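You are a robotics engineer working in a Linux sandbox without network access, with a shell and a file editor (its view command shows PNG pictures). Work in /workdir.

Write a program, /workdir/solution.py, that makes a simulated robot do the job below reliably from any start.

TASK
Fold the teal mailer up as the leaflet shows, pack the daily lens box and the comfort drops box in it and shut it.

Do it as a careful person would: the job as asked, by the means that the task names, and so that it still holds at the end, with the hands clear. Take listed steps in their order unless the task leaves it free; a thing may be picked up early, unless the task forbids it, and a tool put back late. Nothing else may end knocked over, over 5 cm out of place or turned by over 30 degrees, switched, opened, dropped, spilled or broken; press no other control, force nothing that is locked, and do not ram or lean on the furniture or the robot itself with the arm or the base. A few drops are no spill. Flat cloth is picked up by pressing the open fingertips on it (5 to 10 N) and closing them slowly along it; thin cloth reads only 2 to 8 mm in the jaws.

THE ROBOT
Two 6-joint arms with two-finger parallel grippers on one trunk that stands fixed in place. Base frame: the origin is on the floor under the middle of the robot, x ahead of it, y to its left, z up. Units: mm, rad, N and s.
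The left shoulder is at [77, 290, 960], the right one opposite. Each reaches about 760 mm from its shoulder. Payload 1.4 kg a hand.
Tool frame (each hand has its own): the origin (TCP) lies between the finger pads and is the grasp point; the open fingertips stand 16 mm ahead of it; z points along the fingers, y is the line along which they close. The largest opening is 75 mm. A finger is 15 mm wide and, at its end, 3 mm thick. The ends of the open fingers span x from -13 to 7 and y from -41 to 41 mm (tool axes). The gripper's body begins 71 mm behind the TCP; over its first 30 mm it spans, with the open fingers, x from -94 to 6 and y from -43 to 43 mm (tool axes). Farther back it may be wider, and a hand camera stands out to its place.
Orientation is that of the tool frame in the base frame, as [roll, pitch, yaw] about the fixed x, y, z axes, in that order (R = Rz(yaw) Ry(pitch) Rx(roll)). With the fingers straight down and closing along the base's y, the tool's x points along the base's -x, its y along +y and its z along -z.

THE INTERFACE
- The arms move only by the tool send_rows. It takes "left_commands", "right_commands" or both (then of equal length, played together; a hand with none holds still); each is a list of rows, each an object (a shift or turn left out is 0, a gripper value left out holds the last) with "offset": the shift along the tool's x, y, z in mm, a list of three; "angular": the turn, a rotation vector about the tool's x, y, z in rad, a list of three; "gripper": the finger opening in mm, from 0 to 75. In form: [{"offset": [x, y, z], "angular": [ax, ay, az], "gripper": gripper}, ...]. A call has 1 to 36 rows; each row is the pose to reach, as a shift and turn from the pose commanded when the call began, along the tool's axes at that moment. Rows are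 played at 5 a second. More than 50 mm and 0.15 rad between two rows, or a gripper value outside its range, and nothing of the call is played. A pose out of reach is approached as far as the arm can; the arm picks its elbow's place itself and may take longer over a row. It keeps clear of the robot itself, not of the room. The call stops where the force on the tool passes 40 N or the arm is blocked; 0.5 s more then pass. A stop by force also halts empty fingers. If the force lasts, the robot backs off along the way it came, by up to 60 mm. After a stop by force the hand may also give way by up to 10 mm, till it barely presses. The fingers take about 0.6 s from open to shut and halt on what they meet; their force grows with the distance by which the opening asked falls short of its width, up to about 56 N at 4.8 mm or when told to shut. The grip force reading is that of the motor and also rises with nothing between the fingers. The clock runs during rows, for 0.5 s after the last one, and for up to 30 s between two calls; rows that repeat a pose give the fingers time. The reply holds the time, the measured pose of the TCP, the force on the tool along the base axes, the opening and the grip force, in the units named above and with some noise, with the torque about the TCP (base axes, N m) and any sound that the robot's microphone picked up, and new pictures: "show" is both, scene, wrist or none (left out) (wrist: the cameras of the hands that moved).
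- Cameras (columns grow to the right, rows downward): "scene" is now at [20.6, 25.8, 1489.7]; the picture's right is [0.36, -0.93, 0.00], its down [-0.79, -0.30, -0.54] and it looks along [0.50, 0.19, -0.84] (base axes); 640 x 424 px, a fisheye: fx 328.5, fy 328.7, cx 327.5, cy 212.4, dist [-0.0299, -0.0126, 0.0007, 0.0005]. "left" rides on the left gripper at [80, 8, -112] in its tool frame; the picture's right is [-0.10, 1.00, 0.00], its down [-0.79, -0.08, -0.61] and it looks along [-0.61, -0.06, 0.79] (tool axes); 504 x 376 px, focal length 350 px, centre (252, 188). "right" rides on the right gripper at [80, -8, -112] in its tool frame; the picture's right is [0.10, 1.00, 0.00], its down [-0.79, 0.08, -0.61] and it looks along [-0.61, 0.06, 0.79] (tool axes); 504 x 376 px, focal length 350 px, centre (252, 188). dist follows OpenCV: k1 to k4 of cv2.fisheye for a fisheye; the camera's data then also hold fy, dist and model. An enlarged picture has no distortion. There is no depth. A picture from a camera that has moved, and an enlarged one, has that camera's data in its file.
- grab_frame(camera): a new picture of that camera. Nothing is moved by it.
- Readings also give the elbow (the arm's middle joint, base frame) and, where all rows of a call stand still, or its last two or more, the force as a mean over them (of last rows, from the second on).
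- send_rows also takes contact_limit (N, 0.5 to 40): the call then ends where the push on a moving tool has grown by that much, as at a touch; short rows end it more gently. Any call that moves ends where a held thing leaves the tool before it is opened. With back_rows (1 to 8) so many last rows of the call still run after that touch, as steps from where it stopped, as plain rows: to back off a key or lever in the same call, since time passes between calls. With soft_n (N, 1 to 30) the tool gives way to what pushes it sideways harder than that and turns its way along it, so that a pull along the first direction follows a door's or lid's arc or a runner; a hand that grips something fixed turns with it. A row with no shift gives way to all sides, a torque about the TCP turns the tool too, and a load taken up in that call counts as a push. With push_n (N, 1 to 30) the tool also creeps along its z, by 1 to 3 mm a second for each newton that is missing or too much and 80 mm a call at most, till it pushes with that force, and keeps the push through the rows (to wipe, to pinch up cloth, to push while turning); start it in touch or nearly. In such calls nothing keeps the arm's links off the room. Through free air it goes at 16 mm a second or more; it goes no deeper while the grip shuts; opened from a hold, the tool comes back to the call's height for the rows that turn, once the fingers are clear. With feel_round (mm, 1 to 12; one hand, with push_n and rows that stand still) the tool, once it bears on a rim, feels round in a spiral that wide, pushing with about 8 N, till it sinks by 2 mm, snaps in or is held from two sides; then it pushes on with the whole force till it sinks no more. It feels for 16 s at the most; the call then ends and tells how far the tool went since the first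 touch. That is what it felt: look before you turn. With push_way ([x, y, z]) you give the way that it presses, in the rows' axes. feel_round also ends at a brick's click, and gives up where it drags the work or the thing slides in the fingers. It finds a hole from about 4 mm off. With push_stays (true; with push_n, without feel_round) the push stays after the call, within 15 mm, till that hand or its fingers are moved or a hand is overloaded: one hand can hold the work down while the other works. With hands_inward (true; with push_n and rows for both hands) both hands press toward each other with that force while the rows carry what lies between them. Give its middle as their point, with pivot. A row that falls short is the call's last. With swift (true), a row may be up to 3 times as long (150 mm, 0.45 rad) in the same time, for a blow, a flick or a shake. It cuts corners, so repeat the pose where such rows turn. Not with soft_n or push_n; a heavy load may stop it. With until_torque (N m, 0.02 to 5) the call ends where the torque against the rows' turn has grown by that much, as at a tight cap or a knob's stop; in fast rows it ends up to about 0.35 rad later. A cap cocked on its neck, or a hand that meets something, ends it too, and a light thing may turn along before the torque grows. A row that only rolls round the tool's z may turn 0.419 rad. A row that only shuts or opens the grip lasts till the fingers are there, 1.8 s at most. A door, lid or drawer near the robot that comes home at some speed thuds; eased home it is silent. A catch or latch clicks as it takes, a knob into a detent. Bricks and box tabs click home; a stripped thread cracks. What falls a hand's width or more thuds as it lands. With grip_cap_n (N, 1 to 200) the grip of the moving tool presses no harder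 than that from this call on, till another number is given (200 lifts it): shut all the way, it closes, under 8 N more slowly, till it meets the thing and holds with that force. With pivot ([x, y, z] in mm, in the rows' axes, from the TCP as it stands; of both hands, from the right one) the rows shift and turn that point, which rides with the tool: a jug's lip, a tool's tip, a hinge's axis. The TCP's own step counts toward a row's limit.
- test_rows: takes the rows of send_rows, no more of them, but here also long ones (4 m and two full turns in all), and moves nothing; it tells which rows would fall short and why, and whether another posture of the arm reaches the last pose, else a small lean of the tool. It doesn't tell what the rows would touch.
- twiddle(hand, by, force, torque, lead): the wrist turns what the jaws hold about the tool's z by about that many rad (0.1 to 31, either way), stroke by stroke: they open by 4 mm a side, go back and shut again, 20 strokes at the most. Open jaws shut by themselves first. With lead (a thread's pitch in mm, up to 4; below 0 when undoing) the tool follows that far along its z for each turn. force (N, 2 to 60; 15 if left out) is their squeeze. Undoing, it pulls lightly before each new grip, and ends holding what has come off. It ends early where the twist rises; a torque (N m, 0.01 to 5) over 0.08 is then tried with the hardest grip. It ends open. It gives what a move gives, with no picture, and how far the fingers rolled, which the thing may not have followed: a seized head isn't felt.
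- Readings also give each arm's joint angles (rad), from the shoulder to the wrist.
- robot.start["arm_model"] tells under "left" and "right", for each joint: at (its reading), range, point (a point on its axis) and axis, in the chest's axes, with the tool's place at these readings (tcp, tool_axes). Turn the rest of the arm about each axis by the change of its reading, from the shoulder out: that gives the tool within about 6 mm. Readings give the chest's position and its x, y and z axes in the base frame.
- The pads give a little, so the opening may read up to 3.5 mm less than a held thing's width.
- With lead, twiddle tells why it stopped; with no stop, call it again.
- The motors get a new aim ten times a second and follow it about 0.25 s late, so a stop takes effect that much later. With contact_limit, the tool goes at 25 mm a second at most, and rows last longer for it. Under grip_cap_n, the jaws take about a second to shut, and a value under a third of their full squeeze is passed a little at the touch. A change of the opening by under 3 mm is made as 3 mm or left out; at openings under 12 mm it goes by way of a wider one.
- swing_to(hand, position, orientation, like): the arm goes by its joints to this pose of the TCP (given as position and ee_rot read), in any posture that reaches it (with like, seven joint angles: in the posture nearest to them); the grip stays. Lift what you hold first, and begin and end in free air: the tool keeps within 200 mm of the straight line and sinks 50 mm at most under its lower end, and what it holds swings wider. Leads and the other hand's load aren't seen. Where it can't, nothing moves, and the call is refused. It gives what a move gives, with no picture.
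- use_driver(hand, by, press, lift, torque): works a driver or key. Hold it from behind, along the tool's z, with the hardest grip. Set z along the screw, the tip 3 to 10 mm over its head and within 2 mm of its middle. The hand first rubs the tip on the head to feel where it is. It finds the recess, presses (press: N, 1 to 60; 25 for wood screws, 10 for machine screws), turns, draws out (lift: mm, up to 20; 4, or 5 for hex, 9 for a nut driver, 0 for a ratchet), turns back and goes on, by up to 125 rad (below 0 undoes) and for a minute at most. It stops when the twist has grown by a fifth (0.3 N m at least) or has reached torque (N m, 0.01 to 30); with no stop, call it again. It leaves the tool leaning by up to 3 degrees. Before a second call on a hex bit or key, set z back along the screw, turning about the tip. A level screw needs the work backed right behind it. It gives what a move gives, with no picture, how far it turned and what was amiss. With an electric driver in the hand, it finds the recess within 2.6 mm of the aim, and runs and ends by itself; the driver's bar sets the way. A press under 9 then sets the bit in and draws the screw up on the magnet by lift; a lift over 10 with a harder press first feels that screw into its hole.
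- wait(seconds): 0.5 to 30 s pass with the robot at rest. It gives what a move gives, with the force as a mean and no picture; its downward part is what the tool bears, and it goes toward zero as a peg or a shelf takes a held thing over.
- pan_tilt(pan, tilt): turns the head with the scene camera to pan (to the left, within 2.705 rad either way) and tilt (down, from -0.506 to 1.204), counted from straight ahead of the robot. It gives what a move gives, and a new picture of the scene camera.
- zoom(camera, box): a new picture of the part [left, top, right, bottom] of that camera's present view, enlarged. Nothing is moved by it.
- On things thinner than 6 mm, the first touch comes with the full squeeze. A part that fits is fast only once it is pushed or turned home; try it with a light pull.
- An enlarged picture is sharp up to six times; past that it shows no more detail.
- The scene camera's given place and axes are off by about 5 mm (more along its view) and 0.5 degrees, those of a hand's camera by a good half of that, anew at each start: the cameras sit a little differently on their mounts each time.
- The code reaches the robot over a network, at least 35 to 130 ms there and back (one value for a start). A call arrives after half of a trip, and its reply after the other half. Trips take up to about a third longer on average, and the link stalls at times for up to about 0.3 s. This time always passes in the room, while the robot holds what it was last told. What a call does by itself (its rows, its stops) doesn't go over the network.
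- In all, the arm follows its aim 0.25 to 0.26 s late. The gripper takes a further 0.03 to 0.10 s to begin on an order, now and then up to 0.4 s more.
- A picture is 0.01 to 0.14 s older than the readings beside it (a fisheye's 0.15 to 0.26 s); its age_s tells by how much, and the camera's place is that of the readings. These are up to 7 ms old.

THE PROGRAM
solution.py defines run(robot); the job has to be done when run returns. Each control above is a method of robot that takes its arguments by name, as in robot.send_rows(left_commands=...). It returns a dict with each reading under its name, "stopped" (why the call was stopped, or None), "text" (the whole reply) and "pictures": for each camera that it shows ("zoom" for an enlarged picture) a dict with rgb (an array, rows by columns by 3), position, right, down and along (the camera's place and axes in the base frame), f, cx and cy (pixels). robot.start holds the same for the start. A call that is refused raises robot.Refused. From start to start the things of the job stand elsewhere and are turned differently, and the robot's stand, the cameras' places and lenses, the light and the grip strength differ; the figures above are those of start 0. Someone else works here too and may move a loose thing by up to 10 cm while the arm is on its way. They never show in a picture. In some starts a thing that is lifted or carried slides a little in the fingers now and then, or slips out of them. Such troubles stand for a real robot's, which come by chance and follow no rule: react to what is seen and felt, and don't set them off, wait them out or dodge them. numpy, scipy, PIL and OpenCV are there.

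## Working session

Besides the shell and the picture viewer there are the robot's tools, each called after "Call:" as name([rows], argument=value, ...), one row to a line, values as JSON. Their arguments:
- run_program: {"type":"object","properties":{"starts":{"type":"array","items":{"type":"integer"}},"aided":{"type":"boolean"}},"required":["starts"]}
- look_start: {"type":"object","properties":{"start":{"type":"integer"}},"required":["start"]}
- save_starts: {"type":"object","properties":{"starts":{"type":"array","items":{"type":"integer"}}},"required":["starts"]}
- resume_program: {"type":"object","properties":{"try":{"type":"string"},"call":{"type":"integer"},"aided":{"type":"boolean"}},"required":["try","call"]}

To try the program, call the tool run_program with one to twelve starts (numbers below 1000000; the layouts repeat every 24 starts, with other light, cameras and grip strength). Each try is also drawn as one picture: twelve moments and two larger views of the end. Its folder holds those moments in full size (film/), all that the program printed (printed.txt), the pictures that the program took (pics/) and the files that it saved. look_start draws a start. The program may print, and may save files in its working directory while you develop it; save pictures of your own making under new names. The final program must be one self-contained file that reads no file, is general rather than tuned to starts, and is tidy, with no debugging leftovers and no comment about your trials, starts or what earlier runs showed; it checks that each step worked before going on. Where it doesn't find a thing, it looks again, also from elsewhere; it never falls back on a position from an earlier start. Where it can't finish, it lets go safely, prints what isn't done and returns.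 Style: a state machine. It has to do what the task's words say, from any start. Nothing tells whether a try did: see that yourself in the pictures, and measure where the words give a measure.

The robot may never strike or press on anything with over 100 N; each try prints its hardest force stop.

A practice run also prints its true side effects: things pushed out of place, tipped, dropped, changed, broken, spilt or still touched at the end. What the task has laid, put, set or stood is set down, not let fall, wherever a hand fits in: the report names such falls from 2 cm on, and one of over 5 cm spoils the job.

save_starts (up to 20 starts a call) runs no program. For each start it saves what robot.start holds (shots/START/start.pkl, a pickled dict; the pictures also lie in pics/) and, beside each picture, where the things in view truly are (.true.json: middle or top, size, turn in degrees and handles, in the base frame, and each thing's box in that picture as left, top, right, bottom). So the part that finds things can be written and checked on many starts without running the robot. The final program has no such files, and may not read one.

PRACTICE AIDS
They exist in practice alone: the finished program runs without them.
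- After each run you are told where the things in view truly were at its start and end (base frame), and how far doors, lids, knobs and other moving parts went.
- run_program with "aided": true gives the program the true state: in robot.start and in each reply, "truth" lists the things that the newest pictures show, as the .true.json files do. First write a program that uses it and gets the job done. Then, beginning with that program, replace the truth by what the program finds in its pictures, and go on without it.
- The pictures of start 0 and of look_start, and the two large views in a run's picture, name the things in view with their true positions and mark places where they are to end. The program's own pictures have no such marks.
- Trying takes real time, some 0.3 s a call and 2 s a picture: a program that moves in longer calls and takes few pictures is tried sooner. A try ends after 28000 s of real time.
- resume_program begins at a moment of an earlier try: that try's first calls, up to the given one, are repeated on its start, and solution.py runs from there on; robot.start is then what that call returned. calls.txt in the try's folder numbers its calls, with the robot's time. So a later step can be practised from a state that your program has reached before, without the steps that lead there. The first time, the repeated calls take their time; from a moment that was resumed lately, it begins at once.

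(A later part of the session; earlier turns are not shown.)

```bash
cd /workdir; ls; ls dev runs; wc -l dev/*.py
```

```text
__pycache__
dev
pics
runs
shots
solution.py
start0
dev:
cal0.pkl
core.py
e1.py
e10.py
e2.py
e3.py
e4.py
e5.py
e6.py
e7.py
e8.py
e9.py
exp_common.py
geo.py
kin.py
lib0.py
mk.sh
mock.py
t10.py
t11.py
t12.py
t13.py
t2.py
t3.py
t4.py
t5.py
t6.py
t7.py
t8.py
t9.py
t_kin.py
v1.py
v2.py
v3.py
vis0.py

runs:
002_start1
003_start0
004_start0
005_start0
006_start0
007_start0
008_start0
009_start0
010_start0
011_start0
012_start0
013_start0
014_start0
015_start0
016_start0
017_start0
018_start0
019_start0
020_start0
   57 dev/core.py
   17 dev/e1.py
   25 dev/e10.py
   28 dev/e2.py
   23 dev/e3.py
   25 dev/e4.py
   17 dev/e5.py
   27 dev/e6.py
   29 dev/e7.py
   31 dev/e8.py
   22 dev/e9.py
   31 dev/exp_common.py
  105 dev/geo.py
   42 dev/kin.py
   85 dev/lib0.py
   24 dev/mock.py
   16 dev/t10.py
   14 dev/t11.py
   14 dev/t12.py
   36 dev/t13.py
    7 dev/t2.py
    6 dev/t3.py
   15 dev/t4.py
   26 dev/t5.py
    8 dev/t6.py
   42 dev/t7.py
   12 dev/t8.py
   11 dev/t9.py
   10 dev/t_kin.py
   14 dev/v1.py
   26 dev/v2.py
    5 dev/v3.py
   49 dev/vis0.py
  899 total
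```

```bash
cd /workdir/dev; cat lib0.py kin.py core.py exp_common.py mk.sh
```

```text
import numpy as np, cv2, time, pickle
from scipy.spatial.transform import Rotation as Rot
np.set_printoptions(precision=1, suppress=True, linewidth=200)
def rpy(a): return Rot.from_euler('xyz', a).as_matrix()
def rv(v): return Rot.from_rotvec(v).as_matrix()
def logR(R): return Rot.from_matrix(R).as_rotvec()
def unit(v):
    v=np.asarray(v,float); return v/np.linalg.norm(v)
def frame(z, y):
    z=unit(z); y=np.asarray(y,float); y=unit(y-z*(y@z)); return np.column_stack([np.cross(y,z),y,z])
DOWN=frame([0,0,-1],[0,1,0])
LOG=[]
class Bot:
    def __init__(s, robot):
        s.r=robot; s.last=robot.start; s.cmd={}; s.grip={}
        for h in ('left','right'):
            s.cmd[h]=s.meas(h); s.grip[h]=s.last[h+'_width']
    def meas(s,h): return np.array(s.last[h+'_position'],float), rpy(s.last[h+'_ee_rot'])
    def force(s,h): return np.array(s.last[h+'_contact_force'])
    def play(s, paths, **kw):
        """paths: hand -> list of (p,R,g)"""
        n=max(len(p) for p in paths.values())
        for i0 in range(0,n,36):
            args={}; ends={}
            for h,path in paths.items():
                path=list(path)+[path[-1]]*(n-len(path))
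                p0,R0=s.cmd[h]; rows=[]
                for p,R,g in path[i0:i0+36]:
                    row={'offset':[float(x) for x in R0.T@(p-p0)],'angular':[float(x) for x in logR(R0.T@R)]}
                    if g is not None: row['gripper']=float(g); s.grip[h]=g
                    rows.append(row); ends[h]=(np.array(p,float),R)
                args[h+'_commands']=rows
            if getattr(s,'guard',True):
                t=s.r.test_rows(**args)['text']
                if 'fall short' in t: raise RuntimeError(t[:500])
            s.last=s.r.send_rows(**args,**kw)
            extra=[l for l in s.last['text'].split('\n') if not l.startswith(('clock','left_','right_','chest','head','left joints allow','right joints allow','stops so far'))]
            if extra and 'changed by as much' not in extra[0]: print('NOTE',' | '.join(extra)[:300])
            if s.last['stopped']:
                for h,path in paths.items():
                    pm,Rm=s.meas(h)
                    if "row's line" in s.last['stopped']:
                        pts=[s.cmd[h]]+[x[:2] for x in path[i0:i0+36]]; best=None
                        for a,c in zip(pts,pts[1:]):
                            d=c[0]-a[0]; t=np.clip((pm-a[0])@d/max(d@d,1e-9),0,1); x=a[0]+t*d
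                            if best is None or np.linalg.norm(x-pm)<best[0]: best=(np.linalg.norm(x-pm),x,a[1]@rv(t*logR(a[1].T@c[1])))
                        s.cmd[h]=best[1:]
                    else: s.cmd[h]=(pm,Rm)
                return False
            s.cmd.update(ends)
            for h in paths: LOG.append((h,s.cmd[h],s.meas(h),np.delete(s.last[h+'_joint angles'],2),s.force(h),np.array(s.last[h+'_moment'])))
        return True
    def line(s,a,b,g=None,step=40,astep=0.13):
        (p0,R0),(p1,R1)=a[:2],b[:2]
        p1=np.asarray(p1,float)
        w=logR(R0.T@R1); n=max(1,int(np.ceil(max(np.linalg.norm(p1-p0)/step,np.linalg.norm(w)/astep))))
        return [(p0+(p1-p0)*k/n,R0@rv(w*k/n),g) for k in range(1,n+1)]
    def go(s,h,p,R=None,g=None,step=40,hold=0,**kw):
        R=s.cmd[h][1] if R is None else R
        path=s.line(s.cmd[h],(p,R),g,step)
        return s.play({h:path+[path[-1]]*hold},**kw)
    def err(s,h):
        p,R=s.meas(h); pc,Rc=s.cmd[h]
        return p-pc, np.degrees(logR(R@Rc.T))
    def say(s,h,tag=''):
        e,a=s.err(h)
        print(tag,h,'t',s.last['clock'],'p',s.meas(h)[0],'e',e,'a',a,'F',s.force(h),'w',s.last[h+'_width'])
    def zoom_at(s,p,half=60,cam='scene',pic=None):
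        c=pic or s.scene
        uv=project(c,np.array([p],float))[0]
        H,W=c['rgb'].shape[:2]
        x=float(np.clip(uv[0],half,W-half)); y=float(np.clip(uv[1],half,H-half))
        r=s.r.zoom(camera=cam,box=[x-half,y-half,x+half,y+half])
        s.truth=r.get('truth')
        return r['pictures']['zoom']
    def head(s,pan,tilt):
        s.last=s.r.pan_tilt(pan=pan,tilt=tilt); s.scene=s.last['pictures']['scene']
def project(c,P):
    d=np.asarray(P,float)-c['position']
    x,y,z=d@c['right'],d@c['down'],d@c['along']
    if c.get('model')=='fisheye':
        r=np.hypot(x,y)+1e-9; t=np.arctan2(r,z); k=c['dist']
        td=t*(1+k[0]*t**2+k[1]*t**4+k[2]*t**6+k[3]*t**8)
        return np.stack([c['cx']+c['f']*td*x/r,c['cy']+c['fy']*td*y/r],-1)
    return np.stack([c['cx']+c['f']*x/z,c['cy']+c['f']*y/z],-1)
MIR=np.diag([1.,-1.,1.])
QLO=np.array([-2.583,-1.535,0.035,-1.535,0.035,-2.059]); QHI=np.array([3.019,2.059,3.054,1.535,3.106,2.059])
WRIST=np.array([-44.,0,-166.3]); BASE=np.array([60.,-300,960]); UP=np.array([0,0,1.])
def chain(h,q):
    rad=np.array([np.cos(q[0]),np.sin(q[0]),0]); n=np.array([-rad[1],rad[0],0])
    way=lambda a: rad*np.sin(a)+UP*np.cos(a)
    S=BASE+20*rad; E=S+264*way(q[1]); J=E+252.24*way(q[1]+q[2]-0.2402)
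    d=way(q[1]+q[2]+q[3]); W=J+74*d; e=np.cross(n,d)
    z=np.cos(q[4])*n+np.sin(q[4])*d; x=np.cos(q[5])*e+np.sin(q[5])*np.cross(z,e)
    R=np.column_stack([x,np.cross(z,x),z]); pts=np.array([S,E,J,W,W-R@WRIST])
    return (pts@MIR,MIR@R@MIR) if h=='left' else (pts,R)
def fk(h,q):
    pts,R=chain(h,q); return pts[-1],R
def ik(h,p,R):
    p=np.asarray(p,float)
    if h=='left': p,R=MIR@p,MIR@R@MIR
    W=p+R@WRIST-BASE; az=np.arctan2(W[1],W[0])
    rad=np.array([np.cos(az),np.sin(az),0]); n=np.array([-rad[1],rad[0],0]); z=R[:,2]
    q5=np.arccos(np.clip(z@n,-1,1)); d=unit(z-(z@n)*n); e=np.cross(n,d)
    q6=np.arctan2(-R[:,1]@e,R[:,0]@e); a=np.arctan2(d@rad,d[2])%(2*np.pi)
    J=W-74*d-20*rad; r,hh=J@rad,J[2]; D=np.hypot(r,hh)
    c=(D*D-264**2-252.24**2)/(2*264*252.24)
    if abs(c)>1: return None
    b=np.arccos(c); q2=np.arctan2(r,hh)-np.arctan2(252.24*np.sin(b),264+252.24*c); q3=b+0.2402
    return np.array([az,q2,q3,(a-q2-q3+np.pi)%(2*np.pi)-np.pi,q5,q6])
def margin(h,p,R):
    q=ik(h,p,R)
    if q is None: return -9.
    lo=QLO.copy(); lo[2]=0.45
    return float(min((q-lo).min(),(QHI-q).min()))
def jpath(h,a,b,g=None,step=40,astep=0.12):
    qa,qb=ik(h,*a[:2]),ik(h,*b[:2])
    fine=[fk(h,qa+(qb-qa)*t) for t in np.linspace(0,1,21)]
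    big=max(max(np.linalg.norm(u[0]-v[0])/step,np.linalg.norm(logR(u[1].T@v[1]))/astep) for u,v in zip(fine,fine[1:]))
    n=max(1,int(np.ceil(big*20)))
    return [fk(h,qa+(qb-qa)*k/n)+(g,) for k in range(1,n+1)]
def jac(h,q,tip):
    """3x6 linear Jacobian (mm/rad) of a point given in tool axes, and the 3x6 angular one"""
    p,R=fk(h,q); x=p+R@tip; J=np.zeros((3,6)); A=np.zeros((3,6))
    for i in range(6):
        d=np.zeros(6); d[i]=1e-5; p1,R1=fk(h,q+d); J[:,i]=(p1+R1@tip-x)/1e-5; S=(R1@R.T)/1e-5; A[:,i]=S[2,1],S[0,2],S[1,0]
    return J,A
KQ=np.array([300.,300,300,14,10,10]); SAG=np.array([0,-0.6,-2,-8,-5,0])/1000
def gravt(h,q):
    def E(q):
        pts,R=chain(h,q); return 9.81e-3*(0.7*pts[0][2]+1.2*pts[1][2]+0.97*pts[2][2]+0.4*pts[3][2]+0.6*(pts[4]+R@[-40,0,-90])[2])
    return np.array([(E(q+1e-5*e)-E(q))/1e-5 for e in np.eye(6)])
CAL={'right':(np.array([-8.1,-13.0,6.0,-23.8,-14.4,30.2])/1000,np.array([-3.5,2.2,2.3]),np.array([-6.9,-3.1,0.4])/1000),
     'left':(np.array([14.7,-6.8,2.9,-30.1,40.4,42.7])/1000,np.array([0.7,0.1,-0.7]),np.array([-3.7,-3.6,-1.8])/1000)}
class Rig(Bot):
    def __init__(s,robot):
        Bot.__init__(s,robot); s.shots=[]; s.aim={h:s.true(h) for h in s.cmd}; s.trim={h:np.zeros(6) for h in s.cmd}
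    def dq(s,h,q): return CAL[h][0]+SAG*gravt(h,q)
    def true(s,h):
        q=ik(h,*s.meas(h)); return fk(h,q+s.dq(h,q))
    def tip(s,h,tip):
        p,R=s.true(h); return p+R@tip
    def nominal(s,h,p,R,F=None,tip=None):
        q=ik(h,p,R)
        assert q is not None and (q>QLO).all() and (q<QHI).all(),(h,p,q)
        d=-s.dq(h,q)+s.trim[h]
        if F is not None: d=d+jac(h,q,tip)[0].T@F/1000/KQ
        return fk(h,q+d)
    def run(s,paths,step=40,hold=0,**kw):
        """paths: hand -> list of (p,R,g[,F,tip]) true poses, one row each (split where too long)"""
        n=max(len(p) for p in paths.values()); rows={h:[] for h in paths}; prev={h:s.cmd[h] for h in paths}
        for i in range(n):
            seg={}
            for h,path in paths.items():
                w=path[min(i,len(path)-1)]; seg[h]=(s.nominal(h,w[0],w[1],*w[3:]),w[2])
            m=max(len(s.line(prev[h],seg[h][0],None,step)) for h in paths)
            for h in paths:
                (p0,R0),((p1,R1),g)=prev[h],seg[h]; w=logR(R0.T@R1)
                rows[h]+=[(p0+(p1-p0)*k/m,R0@rv(w*k/m),g) for k in range(1,m+1)]; prev[h]=(p1,R1)
        ok=s.play({h:r+[r[-1]]*hold for h,r in rows.items()},**kw)
        for h,path in paths.items(): s.aim[h]=path[-1][:2] if ok else s.true(h)
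        return ok
    def to(s,h,x,R,tip,g=None,F=None,**kw):
        return s.run({h:[(x-R@tip,R,g)+(() if F is None else (np.asarray(F,float),tip))]},**kw)
    def swing(s,h,x,R,tip,g=None,**kw):
        s.trim[h]=np.zeros(6); return s.run({h:jpath(h,s.aim[h],(x-R@tip,R),g)},step=49,**kw)
    def settle(s,h,n=2,tol=0.7):
        p,R=s.aim[h]
        for i in range(n):
            pt,Rt=s.true(h)
            if np.linalg.norm(pt+Rt@TIP-p-R@TIP)<tol: break
            s.trim[h]=np.clip(s.trim[h]+ik(h,p,R)-ik(h,pt,Rt),-0.03,0.03); s.run({h:[(p,R,None)]},hold=1)
TIP=np.array([1.5,0,16])
O0=np.array([463.3,-57.9,740]); M0=rv([0,0,np.radians(3.59)])
def run(robot):
    b=Rig(robot)
    try: work(b)
    except Exception as e:
        import traceback; print('ERR',[f.lineno for f in traceback.extract_tb(e.__traceback__)],repr(e)[:500])
    finally:
        if b.shots: sheet(b)
        pickle.dump(LOG,open('log.pkl','wb'))
def best(h,x,tip,cands): return max(cands,key=lambda R:margin(h,x-R@tip,R))
def rad(d): return np.radians(d)
SHORT={'left front ear':'LFe','right front ear':'RFe','left back ear':'LBe','right back ear':'RBe','left inner wall':'Li','right inner wall':'Ri','left wall top':'Lt','right wall top':'Rt','left outer wall':'Lo','right outer wall':'Ro','front wall':'F','back wall':'B','lid':'lid','left lid wing':'Lw','right lid wing':'Rw'}
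def tr(truth):
    if isinstance(truth,dict): truth=truth.get('things',truth)
    s=[]
    for t in truth or []:
        n=t['name']
        if n=='teal mailer': s.insert(0,'M%s y%s t%s'%(t['centre'],t['yaw'],t['tilt']))
        elif 'now' in t and abs(t['now'])>0.5: s.append('%s=%.0f'%(SHORT.get(n[12:],n[12:]),t['now']))
    return ' '.join(s)
def mailer_frame(truth):
    t=[t for t in truth if t['name']=='teal mailer'][0]
    a=np.radians(t['yaw']+90); return np.array([t['centre'][0],t['centre'][1],740.]), rv([0,0,a])
def snap(b,tag,p=None,half=70):
    z=b.zoom_at(p if p is not None else b.focus,half)
    print('   ',tag,tr(b.truth)); b.shots.append((tag,z['rgb']))
def wsnap(b,tag,h):
    r=b.r.grab_frame(camera=h); b.truth=r.get('truth')
    print('   ',tag,tr(b.truth)); b.shots.append((tag,r['pictures'][h]['rgb']))
def sheet(b,cols=4,size=400):
    from PIL import Image
    n=len(b.shots); rows=(n+cols-1)//cols; hh=size*3//4
    im=np.zeros((rows*hh,cols*size,3),np.uint8)
    for i,(tag,s) in enumerate(b.shots):
        k=size/max(s.shape[:2]); s=cv2.resize(s,None,fx=k,fy=k,interpolation=cv2.INTER_AREA); o=max(0,(s.shape[0]-hh)//2); s=s[o:o+hh,:size]
        s=(255*(s/255.)**0.75).astype(np.uint8)
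        cv2.putText(s,str(tag),(5,20),0,0.6,(255,255,0),2)
        im[i//cols*hh:i//cols*hh+s.shape[0],i%cols*size:i%cols*size+s.shape[1]]=s
    Image.fromarray(im).save('sheet.png')
def jgo(b,h,p,R,g=None,hold=0):
    assert margin(h,p,R)>0,(h,p,ik(h,p,R))
    path=jpath(h,b.cmd[h],(np.array(p,float),R),g); return b.play({h:path+[path[-1]]*hold})
#!/bin/bash
cd /workdir; cat dev/lib0.py dev/kin.py dev/exp_common.py dev/core.py dev/$1.py > solution.py; python3 -m py_compile solution.py
python3 dev/mock.py 2>&1 | tail -5
```

```bash
cd /workdir/dev; cat geo.py t13.py vis0.py mock.py; cat e8.py e9.py
```

```text
# offline clearance tool
for _f in ('lib0','kin'): exec(open(f'/workdir/dev/{_f}.py').read())
rad=np.radians; TIP=np.array([1.5,0,16.])
X,Y,Z=np.eye(3)
def arc(cu,cv,r,a0,a1,n=4): return [(cu+r*np.cos(a),cv+r*np.sin(a)) for a in np.radians(np.linspace(a0,a1,n))]
def rect(u0,u1,v0,v1): return [(u0,v0),(u1,v0),(u1,v1),(u0,v1)]
PAN={'base':(None,None,None,rect(-54,54,-88,88)),'F':('base',(-54,0),(0,1),rect(-116,-54,-85,85)),'B':('base',(54,0),(0,-1),rect(54,117.5,-85,85)),
     'lid':('B',(117.5,0),(0,-1),rect(117.5,219.5,-77,77)),'T':('lid',(219.5,0),(0,-1),[(219.5,-72)]+arc(255,-52,20,-90,0)+arc(255,52,20,0,90)+[(219.5,72)])}
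for S,s in (('L',1),('R',-1)):
    m=lambda P:[(u,s*v) for u,v in P]; ear=[(56.5,85),(114.5,85),(113,110),(98,134),(60,134),(56.5,130)]
    PAN[S+'f']=('F',(0,s*85),(s,0),m([(-u,v) for u,v in ear])); PAN[S+'b']=('B',(0,s*85),(s,0),m(ear))
    PAN[S+'o']=('base',(0,s*88),(s,0),m(rect(-54.5,54.5,88,151.4))); PAN[S+'t']=(S+'o',(0,s*151.4),(s,0),m(rect(-51,51,151.4,158.4)))
    PAN[S+'i']=(S+'t',(0,s*158.4),(s,0),m([(-51,158.4),(51,158.4),(47.5,217.5),(37,220.5),(-37,220.5),(-47.5,217.5)]))
    PAN[S+'w']=('lid',(0,s*76.5),(s,0),m([(118,77),(120,88),(123,97),(129,106),(140,116),(161,130),(194,130),(212,77)]))
def poses(ang,o=np.zeros(3),M=np.eye(3)):
    T={}
    for k,(par,p,ax,poly) in PAN.items():
        if par is None: T[k]=(np.asarray(o,float),M); continue
        t,R=T[par]; r=rv(np.array([*ax,0.])*rad(ang.get(k,0))); p=np.array([*p,1.5]); T[k]=(t+R@(p-r@p),R@r)
    return T
def hand_pts(h,w):
    P=[];K=[]
    for back in (0,3,6,10,15,20,28,36,43,50,57,64,71,78):
        x0=np.interp(back,[0,10,50,71],[-4,-13,-50,-94]); th=np.interp(back,[0,28,75],[2.5,6.5,21])
        for x in np.linspace(x0,7,2+int((7-x0)/12)):
            for s in (1,-1):
                for y in (0,th): P.append([x,s*(w/2+y),16-back]); K.append(0 if back<=36 else 1)
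    for z in (-71,-86,-101):
        for x in np.linspace(-94,6,9):
            for y in np.linspace(-43,43,8):
                if z==-71 or x in (-94,6) or abs(y)==43: P.append([x,y,z]); K.append(2)
    for z in (-115,-130,-145,-160):
        for a in np.linspace(0,2*np.pi,12,endpoint=False): P.append([-44+30*np.cos(a),30*np.sin(a),z]); K.append(3)
    cy=8 if h=='left' else -8
    for x in np.linspace(-10,75,8): P.append([x,cy,-117]); K.append(4)
    for d in np.ndindex(2,2,2): P.append(np.array([87,cy,-120])+(np.array(d)-0.5)*26); K.append(4)
    return np.array(P,float),np.array(K)
def pdist(P,T,k):
    t,R=T[k]; L=(P-t)@R; poly=np.array(PAN[k][3],float); a=poly; d=np.roll(poly,-1,0)-a; w=L[:,None,:2]-a
    s=np.clip((w*d).sum(-1)/(d*d).sum(-1),0,1); e=np.linalg.norm(w-s[...,None]*d,axis=-1).min(1); c=d[:,0]*w[...,1]-d[:,1]*w[...,0]
    e[(c>=0).all(1)|(c<=0).all(1)]=0
    return np.hypot(e,L[:,2]-1.5)-1.5
CAPS=np.array([(0,0,0,10,-5,0,-55,8),(0,-5,0,5,-70,0,-58,8),(0,-5,28,-85,-80,28,-85,17),(0,-5,-28,-85,-80,-28,-85,17),(0,-44,0,-100,-44,0,-160,36),(0,-20,-4,-122,85,-8,-120,8),(0,86,-8,-120,88,-8,-120,17),
      (1,0,0,0,-55,0,0,43),(1,-30,0,-20,0,0,-74,39),(1,0,-15,-74,0,15,-74,41),(2,0,0,0,0,0,-200,43)],float)
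def caps(h,p,R):
    if h=='left': p,R=MIR@p,MIR@R@MIR
    q=ik('right',p,R); pts,R=chain('right',q); S,E,J,W,P=pts; n=np.array([-np.sin(q[0]),np.cos(q[0]),0]); d=unit(W-J); f=unit(J-E)
    F=[(P,R),(W,np.column_stack([np.cross(n,d),n,d])),(J,np.column_stack([np.cross(n,f),n,f]))]
    t=np.linspace(0,1,8)[:,None]; out=np.array([F[int(c[0])][0]+(c[1:4]*(1-t)+c[4:7]*t)@F[int(c[0])][1].T for c in CAPS])
    return out@MIR if h=='left' else out
RADS=np.repeat(CAPS[:,7],8)
def armgap(a,b):
    A,B=caps('left',*a).reshape(-1,3),caps('right',*b).reshape(-1,3)
    return (np.linalg.norm(A[:,None]-B,axis=-1)-RADS[:,None]-RADS).min()
def bodygap(h,p,R):
    A=caps(h,p,R).reshape(-1,3); d=np.maximum(np.abs(A-[40,0,880])-[112,405,13],0)
    return (np.linalg.norm(d,axis=1)-RADS).min()
def tablegap(h,p,R,w,edge=290,kmin=1):
    P,K=hand_pts(h,w); P=p+P[K>=kmin]@R.T; A=caps(h,p,R).reshape(-1,3)[56:]
    f=lambda P:np.where((P[:,0]>edge)&(P[:,2]<740),P[:,2]-740,np.hypot(np.maximum(edge-P[:,0],0),np.maximum(P[:,2]-740,0)))
    return min(f(P).min(),(f(A)-RADS[56:]+7).min())
def boxgap(h,p,R,w,T,kmin=1,skip=(),kmax=9,who=False):
    P,K=hand_pts(h,w); P=p+P[(K>=kmin)&(K<=kmax)]@R.T; A=caps(h,p,R).reshape(-1,3)[56:]
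    d={k:min(pdist(P,T,k).min(),(pdist(A,T,k)-RADS[56:]+7).min()) for k in PAN if k not in skip}; k=min(d,key=d.get)
    return (k,round(d[k],1)) if who else d[k]
def ori(az,tilt,roll):
    """tool z leans by tilt toward azimuth az; roll 0 = camera on the upper side (toward az), +90 = camera to the left of az"""
    return rv(Z*rad(az))@rv(-Y*rad(tilt))@rv(Z*rad(roll))@np.diag([1.,-1,-1])
def draw(scenes,fn='/workdir/pics/g.png',c=(400,0,800),sc=0.7,W=400):
    from PIL import Image
    rows=[]
    for T,hands in scenes:
        ims=[]
        for ex,ey in ((-Y,-X),(-Y,-Z),(X,-Z)):
            im=np.full((W*3//4,W,3),255,np.uint8); f=lambda P:np.round(np.stack([(P-c)@ex,(P-c)@ey],-1)*sc+[W/2,W*3/8]).astype(np.int32)
            cv2.polylines(im,[f(np.array([[290,-500,740],[290,500,740],[900,500,740],[900,-500,740.]]))],True,(150,150,150))
            cv2.polylines(im,[f(np.array([[-70,-405,893],[152,-405,893],[152,405,893],[-70,405,893.]]))],True,(0,0,0))
            for k in PAN: cv2.polylines(im,[f(T[k][0]+np.array([[*x,1.5] for x in PAN[k][3]])@T[k][1].T)],True,(0,140,140))
            for h,p,R,w in hands:
                col=(220,0,0) if h=='left' else (0,0,220); P,K=hand_pts(h,w); Q=f(p+P@R.T)
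                for sel in ((K<2)&(P[:,1]>=0),(K<2)&(P[:,1]<=0),K==2,K==3,(K==4)&(P[:,0]<76),(K==4)&(P[:,0]>72)): cv2.polylines(im,[cv2.convexHull(Q[sel])],True,col)
                for A,r in zip(caps(h,p,R)[7:],CAPS[7:,7]):
                    a=np.linspace(0,6.28,16); cv2.polylines(im,[cv2.convexHull(np.vstack([q+np.round((r-7)*sc*np.stack([np.cos(a),np.sin(a)],1)) for q in f(A[[0,-1]])]).astype(np.int32))],True,tuple(int(0.4*x+150) for x in col))
            im[:,-1]=0; im[-1]=0; ims.append(im)
        rows.append(np.hstack(ims))
    Image.fromarray(np.vstack(rows)).save(fn)
def lean(az,tilt,cam):
    a=rad(az); return rv(np.array([np.sin(a),-np.cos(a),0])*rad(tilt))@rv(Z*rad(cam))@np.diag([1.,-1,-1])
def mir(h,R): return R if h=='left' else MIR@R@MIR
def corner(R,n,w=0,finger=None):
    """fingertip corner farthest along n"""
    ys=(-w/2-2.5,w/2+2.5) if finger is None else (finger*w/2,finger*(w/2+2.5))
    C=np.array([[x,y,16.] for x in (-4,7) for y in ys]); return C[np.argmax(C@R.T@n)]
def search(f,x0,sc,n=300,seed=0):
    g=np.random.default_rng(seed); x=np.array(x0,float); b=f(x); sc=np.array(sc,float)
    for i in range(n):
        y=x+sc*g.normal(size=len(x))*(1.5*(1-i/n)+0.1)*(g.random(len(x))<0.6); v=f(y)
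        if v>b: x,b=y,v
    return x,b
def soft(v,k=4.):
    v=np.array(v,float); m=v.min(); return m-k*np.log(np.exp(-(v-m)/k).sum())
def gaps(h,p,R,w,T,other=None,skip=(),kmin=1):
    m=margin(h,p,R)
    if m<-1: return [-200]*5
    return [m*80,bodygap(h,p,R)+5,tablegap(h,p,R,w),boxgap(h,p,R,w,T,kmin,skip),99 if other is None else (armgap((p,R),other) if h=='left' else armgap(other,(p,R)))]
exec(open('/workdir/dev/geo.py').read())
o=np.array([378,0,740.])
def Bp(th,w=20):
    a=rad(th); r=X*np.cos(a)+Z*np.sin(a); n=-X*np.sin(a)+Z*np.cos(a)
    R=frame([np.tan(rad(10)),-1,-np.tan(rad(20))],-n); x=o+[54,54,1.5]+120*r-1.5*n; return x-R@[7,w/2,16],R
print('presser, back wall stage 1')
T=poses({'B':112},o)
def f(x,show=False):
    R=mir('right',lean(*x[2:])); p=o+[x[0],-x[1],3]-R@corner(R,-Z); g=gaps('right',p,R,0,T,Bp(105),skip=('base',)); g.append(boxgap('right',p,R,0,poses({},o),1)+8)
    if show: print(x.round(),np.round(g))
    return soft(g)-0.7*max(0,-15-x[0])-0.5*max(0,x[1]-25)-0.5*max(0,x[3]-35)
for x0 in ([-15,25,-25,35,180],[-15,25,-50,35,100]):
    x,b=search(f,x0,[5,8,12,6,15],200); f(x,True)
print('stage 2 pusher')
Ra=mir('right',lean(-90,10,180)); Ra=mir('right',lean(0,8,180)); A=(o+[0,-180,3]-Ra@TIP,Ra)
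print(np.round(gaps('right',*A,75,poses({'B':150},o),skip=('Ro','Ri','Rt'))))
for th in (45,70,100,125,152):
  for az,tilt in ((-85,65),(-90,60)):
    a=rad(th); r=X*np.cos(a)+Z*np.sin(a); n=-X*np.sin(a)+Z*np.cos(a); R=lean(az,tilt,az-90); x=o+[54,54,1.5]+115*r-1.5*n; p=x-R@corner(R,n)
    T=poses({'B':th},o); print(th,np.round(gaps('left',p,R,0,T,A,skip=('lid','Lw'))),boxgap('left',p,R,0,T,who=True)[1],end=' | ')
  print()
print('front wall')
def Fp(th,t,be,w,v=-22,D=18):
    a=rad(th); r=-X*np.cos(a)+Z*np.sin(a); n=X*np.sin(a)+Z*np.cos(a); e=rad(90-t); k=X*np.cos(e)-Z*np.sin(e)
    R=frame(k*np.cos(rad(be))+Y*np.sin(rad(be)),np.cross(Y,k)); P=o+[-54,v,1.5]+62*r-1.5*n+D*(k if th<90-t else -r)
    return P-R@[7,w/2,16],R
KF=[(0,30,20,75),(30,30,22,75),(60,28,25,75),(90,20,28,50),(120,15,30,30),(150,10,30,30)]
def f(x,show=False):
    R=lean(*x[2:]); p=o+[x[0],x[1],3]-R@corner(R,-Z); g=[]
    for k in KF[3:]: g+=gaps('left',p,R,0,poses({'B':90,'F':k[0],'Lw':12},o),Fp(*k),skip=('base','Lo'))
    if show: print(x.round(),np.round(g))
    return soft(g)-0.7*max(0,x[0]-18)-0.3*max(0,x[1]-50)
for x0 in ([15,60,-80,45,100],[15,50,-70,50,110]):
    x,b=search(f,x0,[3,8,8,5,12],120); f(x,True)
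R=lean(*x[2:]); A=(o+[x[0],x[1],3]-R@corner(R,-Z),R)
for k in KF: p,R=Fp(*k); print(k,R[:,0].round(1),np.round(gaps('right',p,R,k[3],poses({'B':90,'F':k[0]},o),A,skip=('F',),kmin=0)))
TH=3.0
def arc(cu,cv,r,a0,a1,n=6): return [(cu+r*np.cos(a),cv+r*np.sin(a)) for a in np.radians(np.linspace(a0,a1,n))]
def flat_outline():
    half=[arc(-116,0,11,0,90)+[(-116,85)], [(-114.5,85),(-113,110),(-98,134),(-60,134),(-56.5,130)],
          [(-54.5,136),(-54.5,151)],[(-51,151),(-47.5,217.5),(-38,217.5)],[(-16,217.5),(16,217.5)],[(38,217.5),(47.5,217.5),(51,151)],[(54.5,151),(54.5,136)],
          [(56.5,130),(60,134),(98,134),(113,110),(114.5,92)],
          [(120,88),(123,97),(129,106),(140,116),(161,130),(194,130),(212,77)],[(219.5,72)]+arc(255.5,52,20,90,0)+[(275.5,0)]]
    for u0,u1 in ((17,39),(-39,-17)): half.append([(u0,79),(u1,79),(u1,83.5),(u0,83.5),(u0,79)])
    P=[];N=[];ID=[];k=0
    for line in half:
        for a,c in zip(line,line[1:]):
            a,c=np.array(a,float),np.array(c,float); L=np.linalg.norm(c-a); d=(c-a)/L; n=max(1,int(L/4))
            for t in (np.arange(n)+0.5)/n:
                x=a+(c-a)*t
                for s in (1,-1): P.append([x[0],s*x[1],TH]); N.append([-d[1],s*d[0],0]); ID.append(k)
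            k+=1
    return np.array(P),np.array(N),np.array(ID)
def tealness(rgb):
    f=rgb.astype(np.float32); return np.minimum(f[...,1],f[...,2]+12)-f[...,0]
def cam_of(pic): return np.array(pic['position'],float), Rot.from_matrix(np.column_stack([pic['right'],pic['down'],pic['along']])).as_matrix()
def proj(pic,c,R,P):
    d=(P-c)@R; z=np.maximum(d[...,2],1)
    return np.stack([pic['cx']+pic['f']*d[...,0]/z,pic['cy']+pic['f']*d[...,1]/z],-1)
def fit_flat(pic,o,M,mask=None,debug=False,ranges=(30,20,12,6,4,3)):
    P0,N0,ID=flat_outline(); P=o+P0@M.T; N=N0@M.T
    c0,R0=cam_of(pic); x=np.zeros(6); t=cv2.GaussianBlur(tealness(pic['rgb']),(0,0),0.7); H,Wd=t.shape
    lvl=np.percentile(t,90)
    pose=lambda x:(c0+x[:3],rv(x[3:]/200)@R0)
    for rng in ranges:
        c,R=pose(x); uv=proj(pic,c,R,P); tv=proj(pic,c,R,P+np.cross(N,M[:,2]))-uv; n=np.stack([tv[:,1],-tv[:,0]],1); n/=np.linalg.norm(n,axis=1)[:,None]+1e-9
        n*=np.sign(((proj(pic,c,R,P+N)-uv)*n).sum(1))[:,None]
        s=np.arange(-rng-1,rng+1.1,0.5); q=(uv[:,None]+s[None,:,None]*n[:,None]).astype(np.float32)
        prof=cv2.remap(t,q[...,0],q[...,1],cv2.INTER_LINEAR,borderMode=cv2.BORDER_REPLICATE)
        g=prof[:,:-4]-prof[:,4:]; sg=s[2:-2]
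        if mask is not None: g=g*(cv2.remap(mask,q[...,0],q[...,1],cv2.INTER_NEAREST)[:,2:-2]==0)
        k=np.clip(np.argmax(g*(1-0.3*np.abs(sg)/rng),1),1,len(sg)-2); i=np.arange(len(k)); a,m,d=g[i,k-1],g[i,k],g[i,k+1]
        off=sg[k]+0.5*np.clip(0.5*(a-d)/np.minimum(a-2*m+d,-1e-3),-1,1)
        ok=(m>0.2*lvl)&(uv[:,0]>2)&(uv[:,0]<Wd-3)&(uv[:,1]>2)&(uv[:,1]<H-3)&((P-c)@R[:,2]>20)
        tgt=uv+off[:,None]*n
        for it in range(4):
            res=lambda x:((proj(pic,*pose(x),P[ok])-tgt[ok])*n[ok]).sum(1)
            r=res(x); J=np.stack([(res(x+1e-3*e)-r)/1e-3 for e in np.eye(6)],1); sc=max(0.6,rng/5); w=1/(1+(r/sc)**2)/sc**2
            pr=np.eye(6)/10**2; Hs=J.T@(w[:,None]*J)+pr; x=x-np.linalg.solve(Hs,J.T@(w*r)+pr@x)
    r=res(x); c,R=pose(x)
    mmpx=np.abs(((proj(pic,c,R,P+N)-proj(pic,c,R,P))*n).sum(1))[ok]
    return dict(c=c,R=R,x=x,n=int((np.abs(r)<1.5).sum()),rms=float(np.median(np.abs(r))) if len(r) else 9,uv=proj(pic,c,R,P),ok=ok,r=r,ID=ID[ok],rmm=-r/mmpx,cov=np.linalg.inv(Hs),tgt=tgt[ok])
def finger_mask(pic):
    f=pic['rgb'].astype(np.float32); dark=((f.max(2)<110)&(tealness(pic['rgb'])<15)).astype(np.uint8)
    dark=cv2.morphologyEx(dark,cv2.MORPH_OPEN,np.ones((5,5),np.uint8)); return cv2.dilate(dark,np.ones((9,9),np.uint8))
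import sys,pickle,numpy as np,copy,os,io,contextlib
os.chdir('/tmp'); ns={}; exec(open('/workdir/solution.py').read(),ns)
from scipy.spatial.transform import Rotation as Rot
class Mock:
    Refused=RuntimeError
    def __init__(s,n):
        s.start=pickle.load(open(f'/workdir/shots/{n}/start.pkl','rb')); s.start["truth"]=__import__("json").load(open(__import__("glob").glob(f"/workdir/shots/{n}/pics/*scene*.true.json")[0]))["things"]; s.st=copy.deepcopy(s.start); s.n=0; s.t=0
        s.st['pictures']['zoom']=s.st['pictures']['left']; s.st['text']=''
    def rep(s): s.n+=1; s.st['clock']=round(s.t,1); return dict(s.st,pictures=s.st['pictures']) if 0 else dict(s.st)
    def send_rows(s,left_commands=None,right_commands=None,**kw):
        for h,rows in (('left',left_commands),('right',right_commands)):
            if not rows: continue
            assert len(rows)<=36; p=np.array(s.st[h+'_position']); R=ns['rpy'](s.st[h+'_ee_rot']); pp,pR=p,R
            for r in rows:
                p1=p+R@r['offset']; R1=R@ns['rv'](r['angular'])
                assert np.linalg.norm(p1-pp)<=50 and np.linalg.norm(ns['logR'](pR.T@R1))<=0.15
                assert ns['margin'](h,p1,R1)>-0.2,(h,p1,ns['ik'](h,p1,R1)); pp,pR=p1,R1
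                if 'gripper' in r: s.st[h+'_width']=r['gripper']
            s.st[h+'_position']=list(p1); s.st[h+'_ee_rot']=list(Rot.from_matrix(R1).as_euler('xyz')); s.st[h+'_joint angles']=list(np.insert(ns['ik'](h,p1,R1),2,0))
        s.t+=0.5+0.2*len(left_commands or right_commands); return s.rep()
    def __getattr__(s,k): return lambda **kw: s.rep()
m=Mock(int(sys.argv[1]) if len(sys.argv)>1 else 0)
with contextlib.redirect_stdout(io.StringIO()): ns['run'](m)
print('mock ok',m.n,'calls',round(m.t),'s')
X,Y,Z=np.eye(3)
def mframe(b):
    t=[t for t in b.truth if t['name']=='teal mailer'][0]
    return np.array([t['centre'][0],t['centre'][1],740.]), rv([0,0,rad(t['yaw']+90)])
def work(b):
    o,M=O0,M0; W=lambda u,v,z: o+M@np.array([u,v,z]); h='right'
    b.head(-0.1,1.15); b.focus=np.array([420,-10,790.])
    b.swing('left',np.array([330,380,900.]),DOWN,TIP)
    goal=np.array([350,0,743.]); R=M@DOWN
    b.swing(h,W(0,0,25),R,TIP,75); b.to(h,W(0,0,3),R,TIP,step=10); b.to(h,W(0,0,3),R,TIP,F=-UP*8,hold=1); b.say(h)
    d=unit(goal-W(0,0,3)); x0=b.tip(h,TIP); print(x0)
    b.to(h,W(0,0,3)+d*50,R,TIP,F=-UP*8+d*3,step=4,hold=1); print('tip moved',b.tip(h,TIP)-x0,b.force(h)); wsnap(b,'d1',h); x0=b.tip(h,TIP)
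    b.to(h,goal,DOWN,TIP,F=-UP*8+d*3,step=12,hold=1); print('tip moved',b.tip(h,TIP)-x0,b.force(h)); wsnap(b,'d2',h)
    o1,M1=mframe(b); x=goal+(goal-o1)*[1,1,0]
    b.to(h,x,DOWN,TIP,F=-UP*8+d*3,step=4,hold=1); b.to(h,b.tip(h,TIP)+UP*25,DOWN,TIP); wsnap(b,'d3',h)
    o,M=mframe(b); U,V=M[:,0],M[:,1]
    R=frame(-Z+0.2*V,-U); b.swing(h,W(-100,-25,20),R,TIP,0); b.to(h,W(-100,-25,3),R,TIP,step=5); b.to(h,W(-100,-25,-9),R,TIP,step=3,hold=2); b.say(h); snap(b,'tilt',half=90)
    print([(t['name'][12:],t['centre']) for t in b.truth if 'lid' in t['name']])
    def Bp(th,v=65):
        a=rad(th); r=U*np.cos(a)+Z*np.sin(a); n=-U*np.sin(a)+Z*np.cos(a)
        return W(54,v,1.5)+124*r, frame(U*np.tan(rad(8))-V-Z*np.tan(rad(25)),-n)
    x,R=Bp(0); x=x+Z*22; out=x-R[:,2]*85
    b.swing('left',out+Z*40,R,TIP,36); b.to('left',out*[1,1,0]+Z*(x[2]+14),R,TIP); b.to('left',x,R,TIP,step=10,hold=1); wsnap(b,'fork','left'); snap(b,'fork',half=90)
    b.to(h,W(-100,-25,25),frame(-Z+0.2*V,-U),TIP,step=5); snap(b,'released',half=90)
    o,M=mframe(b); U,V=M[:,0],M[:,1]
    R=frame(-Z+0.4*U,V); b.swing(h,W(0,0,45),R,TIP,75); b.to(h,W(0,0,3),R,TIP,step=8); b.to(h,W(0,0,3),R,TIP,F=-UP*14,hold=1); b.say(h); wsnap(b,'pressed','left')
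    th=15
    for goal in (45,70,90):
        b.run({'left':[(Bp(t)[0]-Bp(t)[1]@TIP,Bp(t)[1],36) for t in np.linspace(th,goal+8,10)]},hold=1); b.say('left'); wsnap(b,'at%d'%goal,'left'); snap(b,'at',half=90)
        th=goal-22
        b.run({'left':[(Bp(t)[0]-Bp(t)[1]@TIP,Bp(t)[1],75) for t in np.linspace(goal,th,5)]},hold=1); wsnap(b,'back%d'%goal,'left'); snap(b,'back',half=90)
X,Y,Z=np.eye(3)
def mframe(b):
    t=[t for t in b.truth if t['name']=='teal mailer'][0]
    return np.array([t['centre'][0],t['centre'][1],740.]), rv([0,0,rad(t['yaw']+90)])
def resync(b,h,p,R):
    pn,Rn=b.nominal(h,p,R); b.last=b.r.swing_to(hand=h,position=[float(x) for x in pn],orientation=[float(x) for x in Rot.from_matrix(Rn).as_euler('xyz')],like=[float(x) for x in np.insert(ik(h,pn,Rn),2,0)]); b.cmd[h]=(pn,Rn); b.aim[h]=(p,R)
def work(b):
    o,M=np.array([355,-14,740.]),rv(Z*rad(-7)); W=lambda u,v,z: o+M@np.array([u,v,z]); U,V=M[:,0],M[:,1]
    b.focus=W(170,60,20)
    for h in b.cmd:
        p,R=b.true(h); b.run({h:[(p+Z*40+(Y*60 if h=='left' else 0),R,None)]}); resync(b,h,*b.aim[h])
    h='right'; R=frame(-Z+0.8*V+0.3*U,U*-1); print(margin(h,W(170,-20,3)-R@TIP,R))
    b.swing(h,W(170,-20,45),R,TIP,0); b.to(h,W(170,-20,3),R,TIP,step=8); b.to(h,W(170,-20,3),R,TIP,F=-UP*12,hold=1); b.say(h)
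    h='left'; R=frame(-Z-1.2*V+0.3*U,V+Z); print(margin(h,W(175,140,10)-R@TIP,R))
    def P(th,r=40,off=3): a=rad(th); return W(175,76.5+r*np.cos(a)+off*np.sin(a),1.5+r*np.sin(a)-off*np.cos(a))
    b.swing(h,W(175,150,40),R,TIP,0); b.to(h,W(175,135,8),R,TIP); th=15
    b.to(h,P(th),R,TIP,step=8); wsnap(b,'start',h)
    for goal in (60,80,100,120,140):
        b.run({h:[(P(t)-R@TIP,R,None) for t in np.linspace(th,goal,10)]},hold=1); wsnap(b,'at%d'%goal,h); print(b.force(h))
        th=goal-50
        b.run({h:[(P(t)-R@TIP,R,None) for t in np.linspace(goal,th,5)]},hold=1); wsnap(b,'back%d'%goal,h)
    b.r.wait(seconds=20); wsnap(b,'later',h)
```

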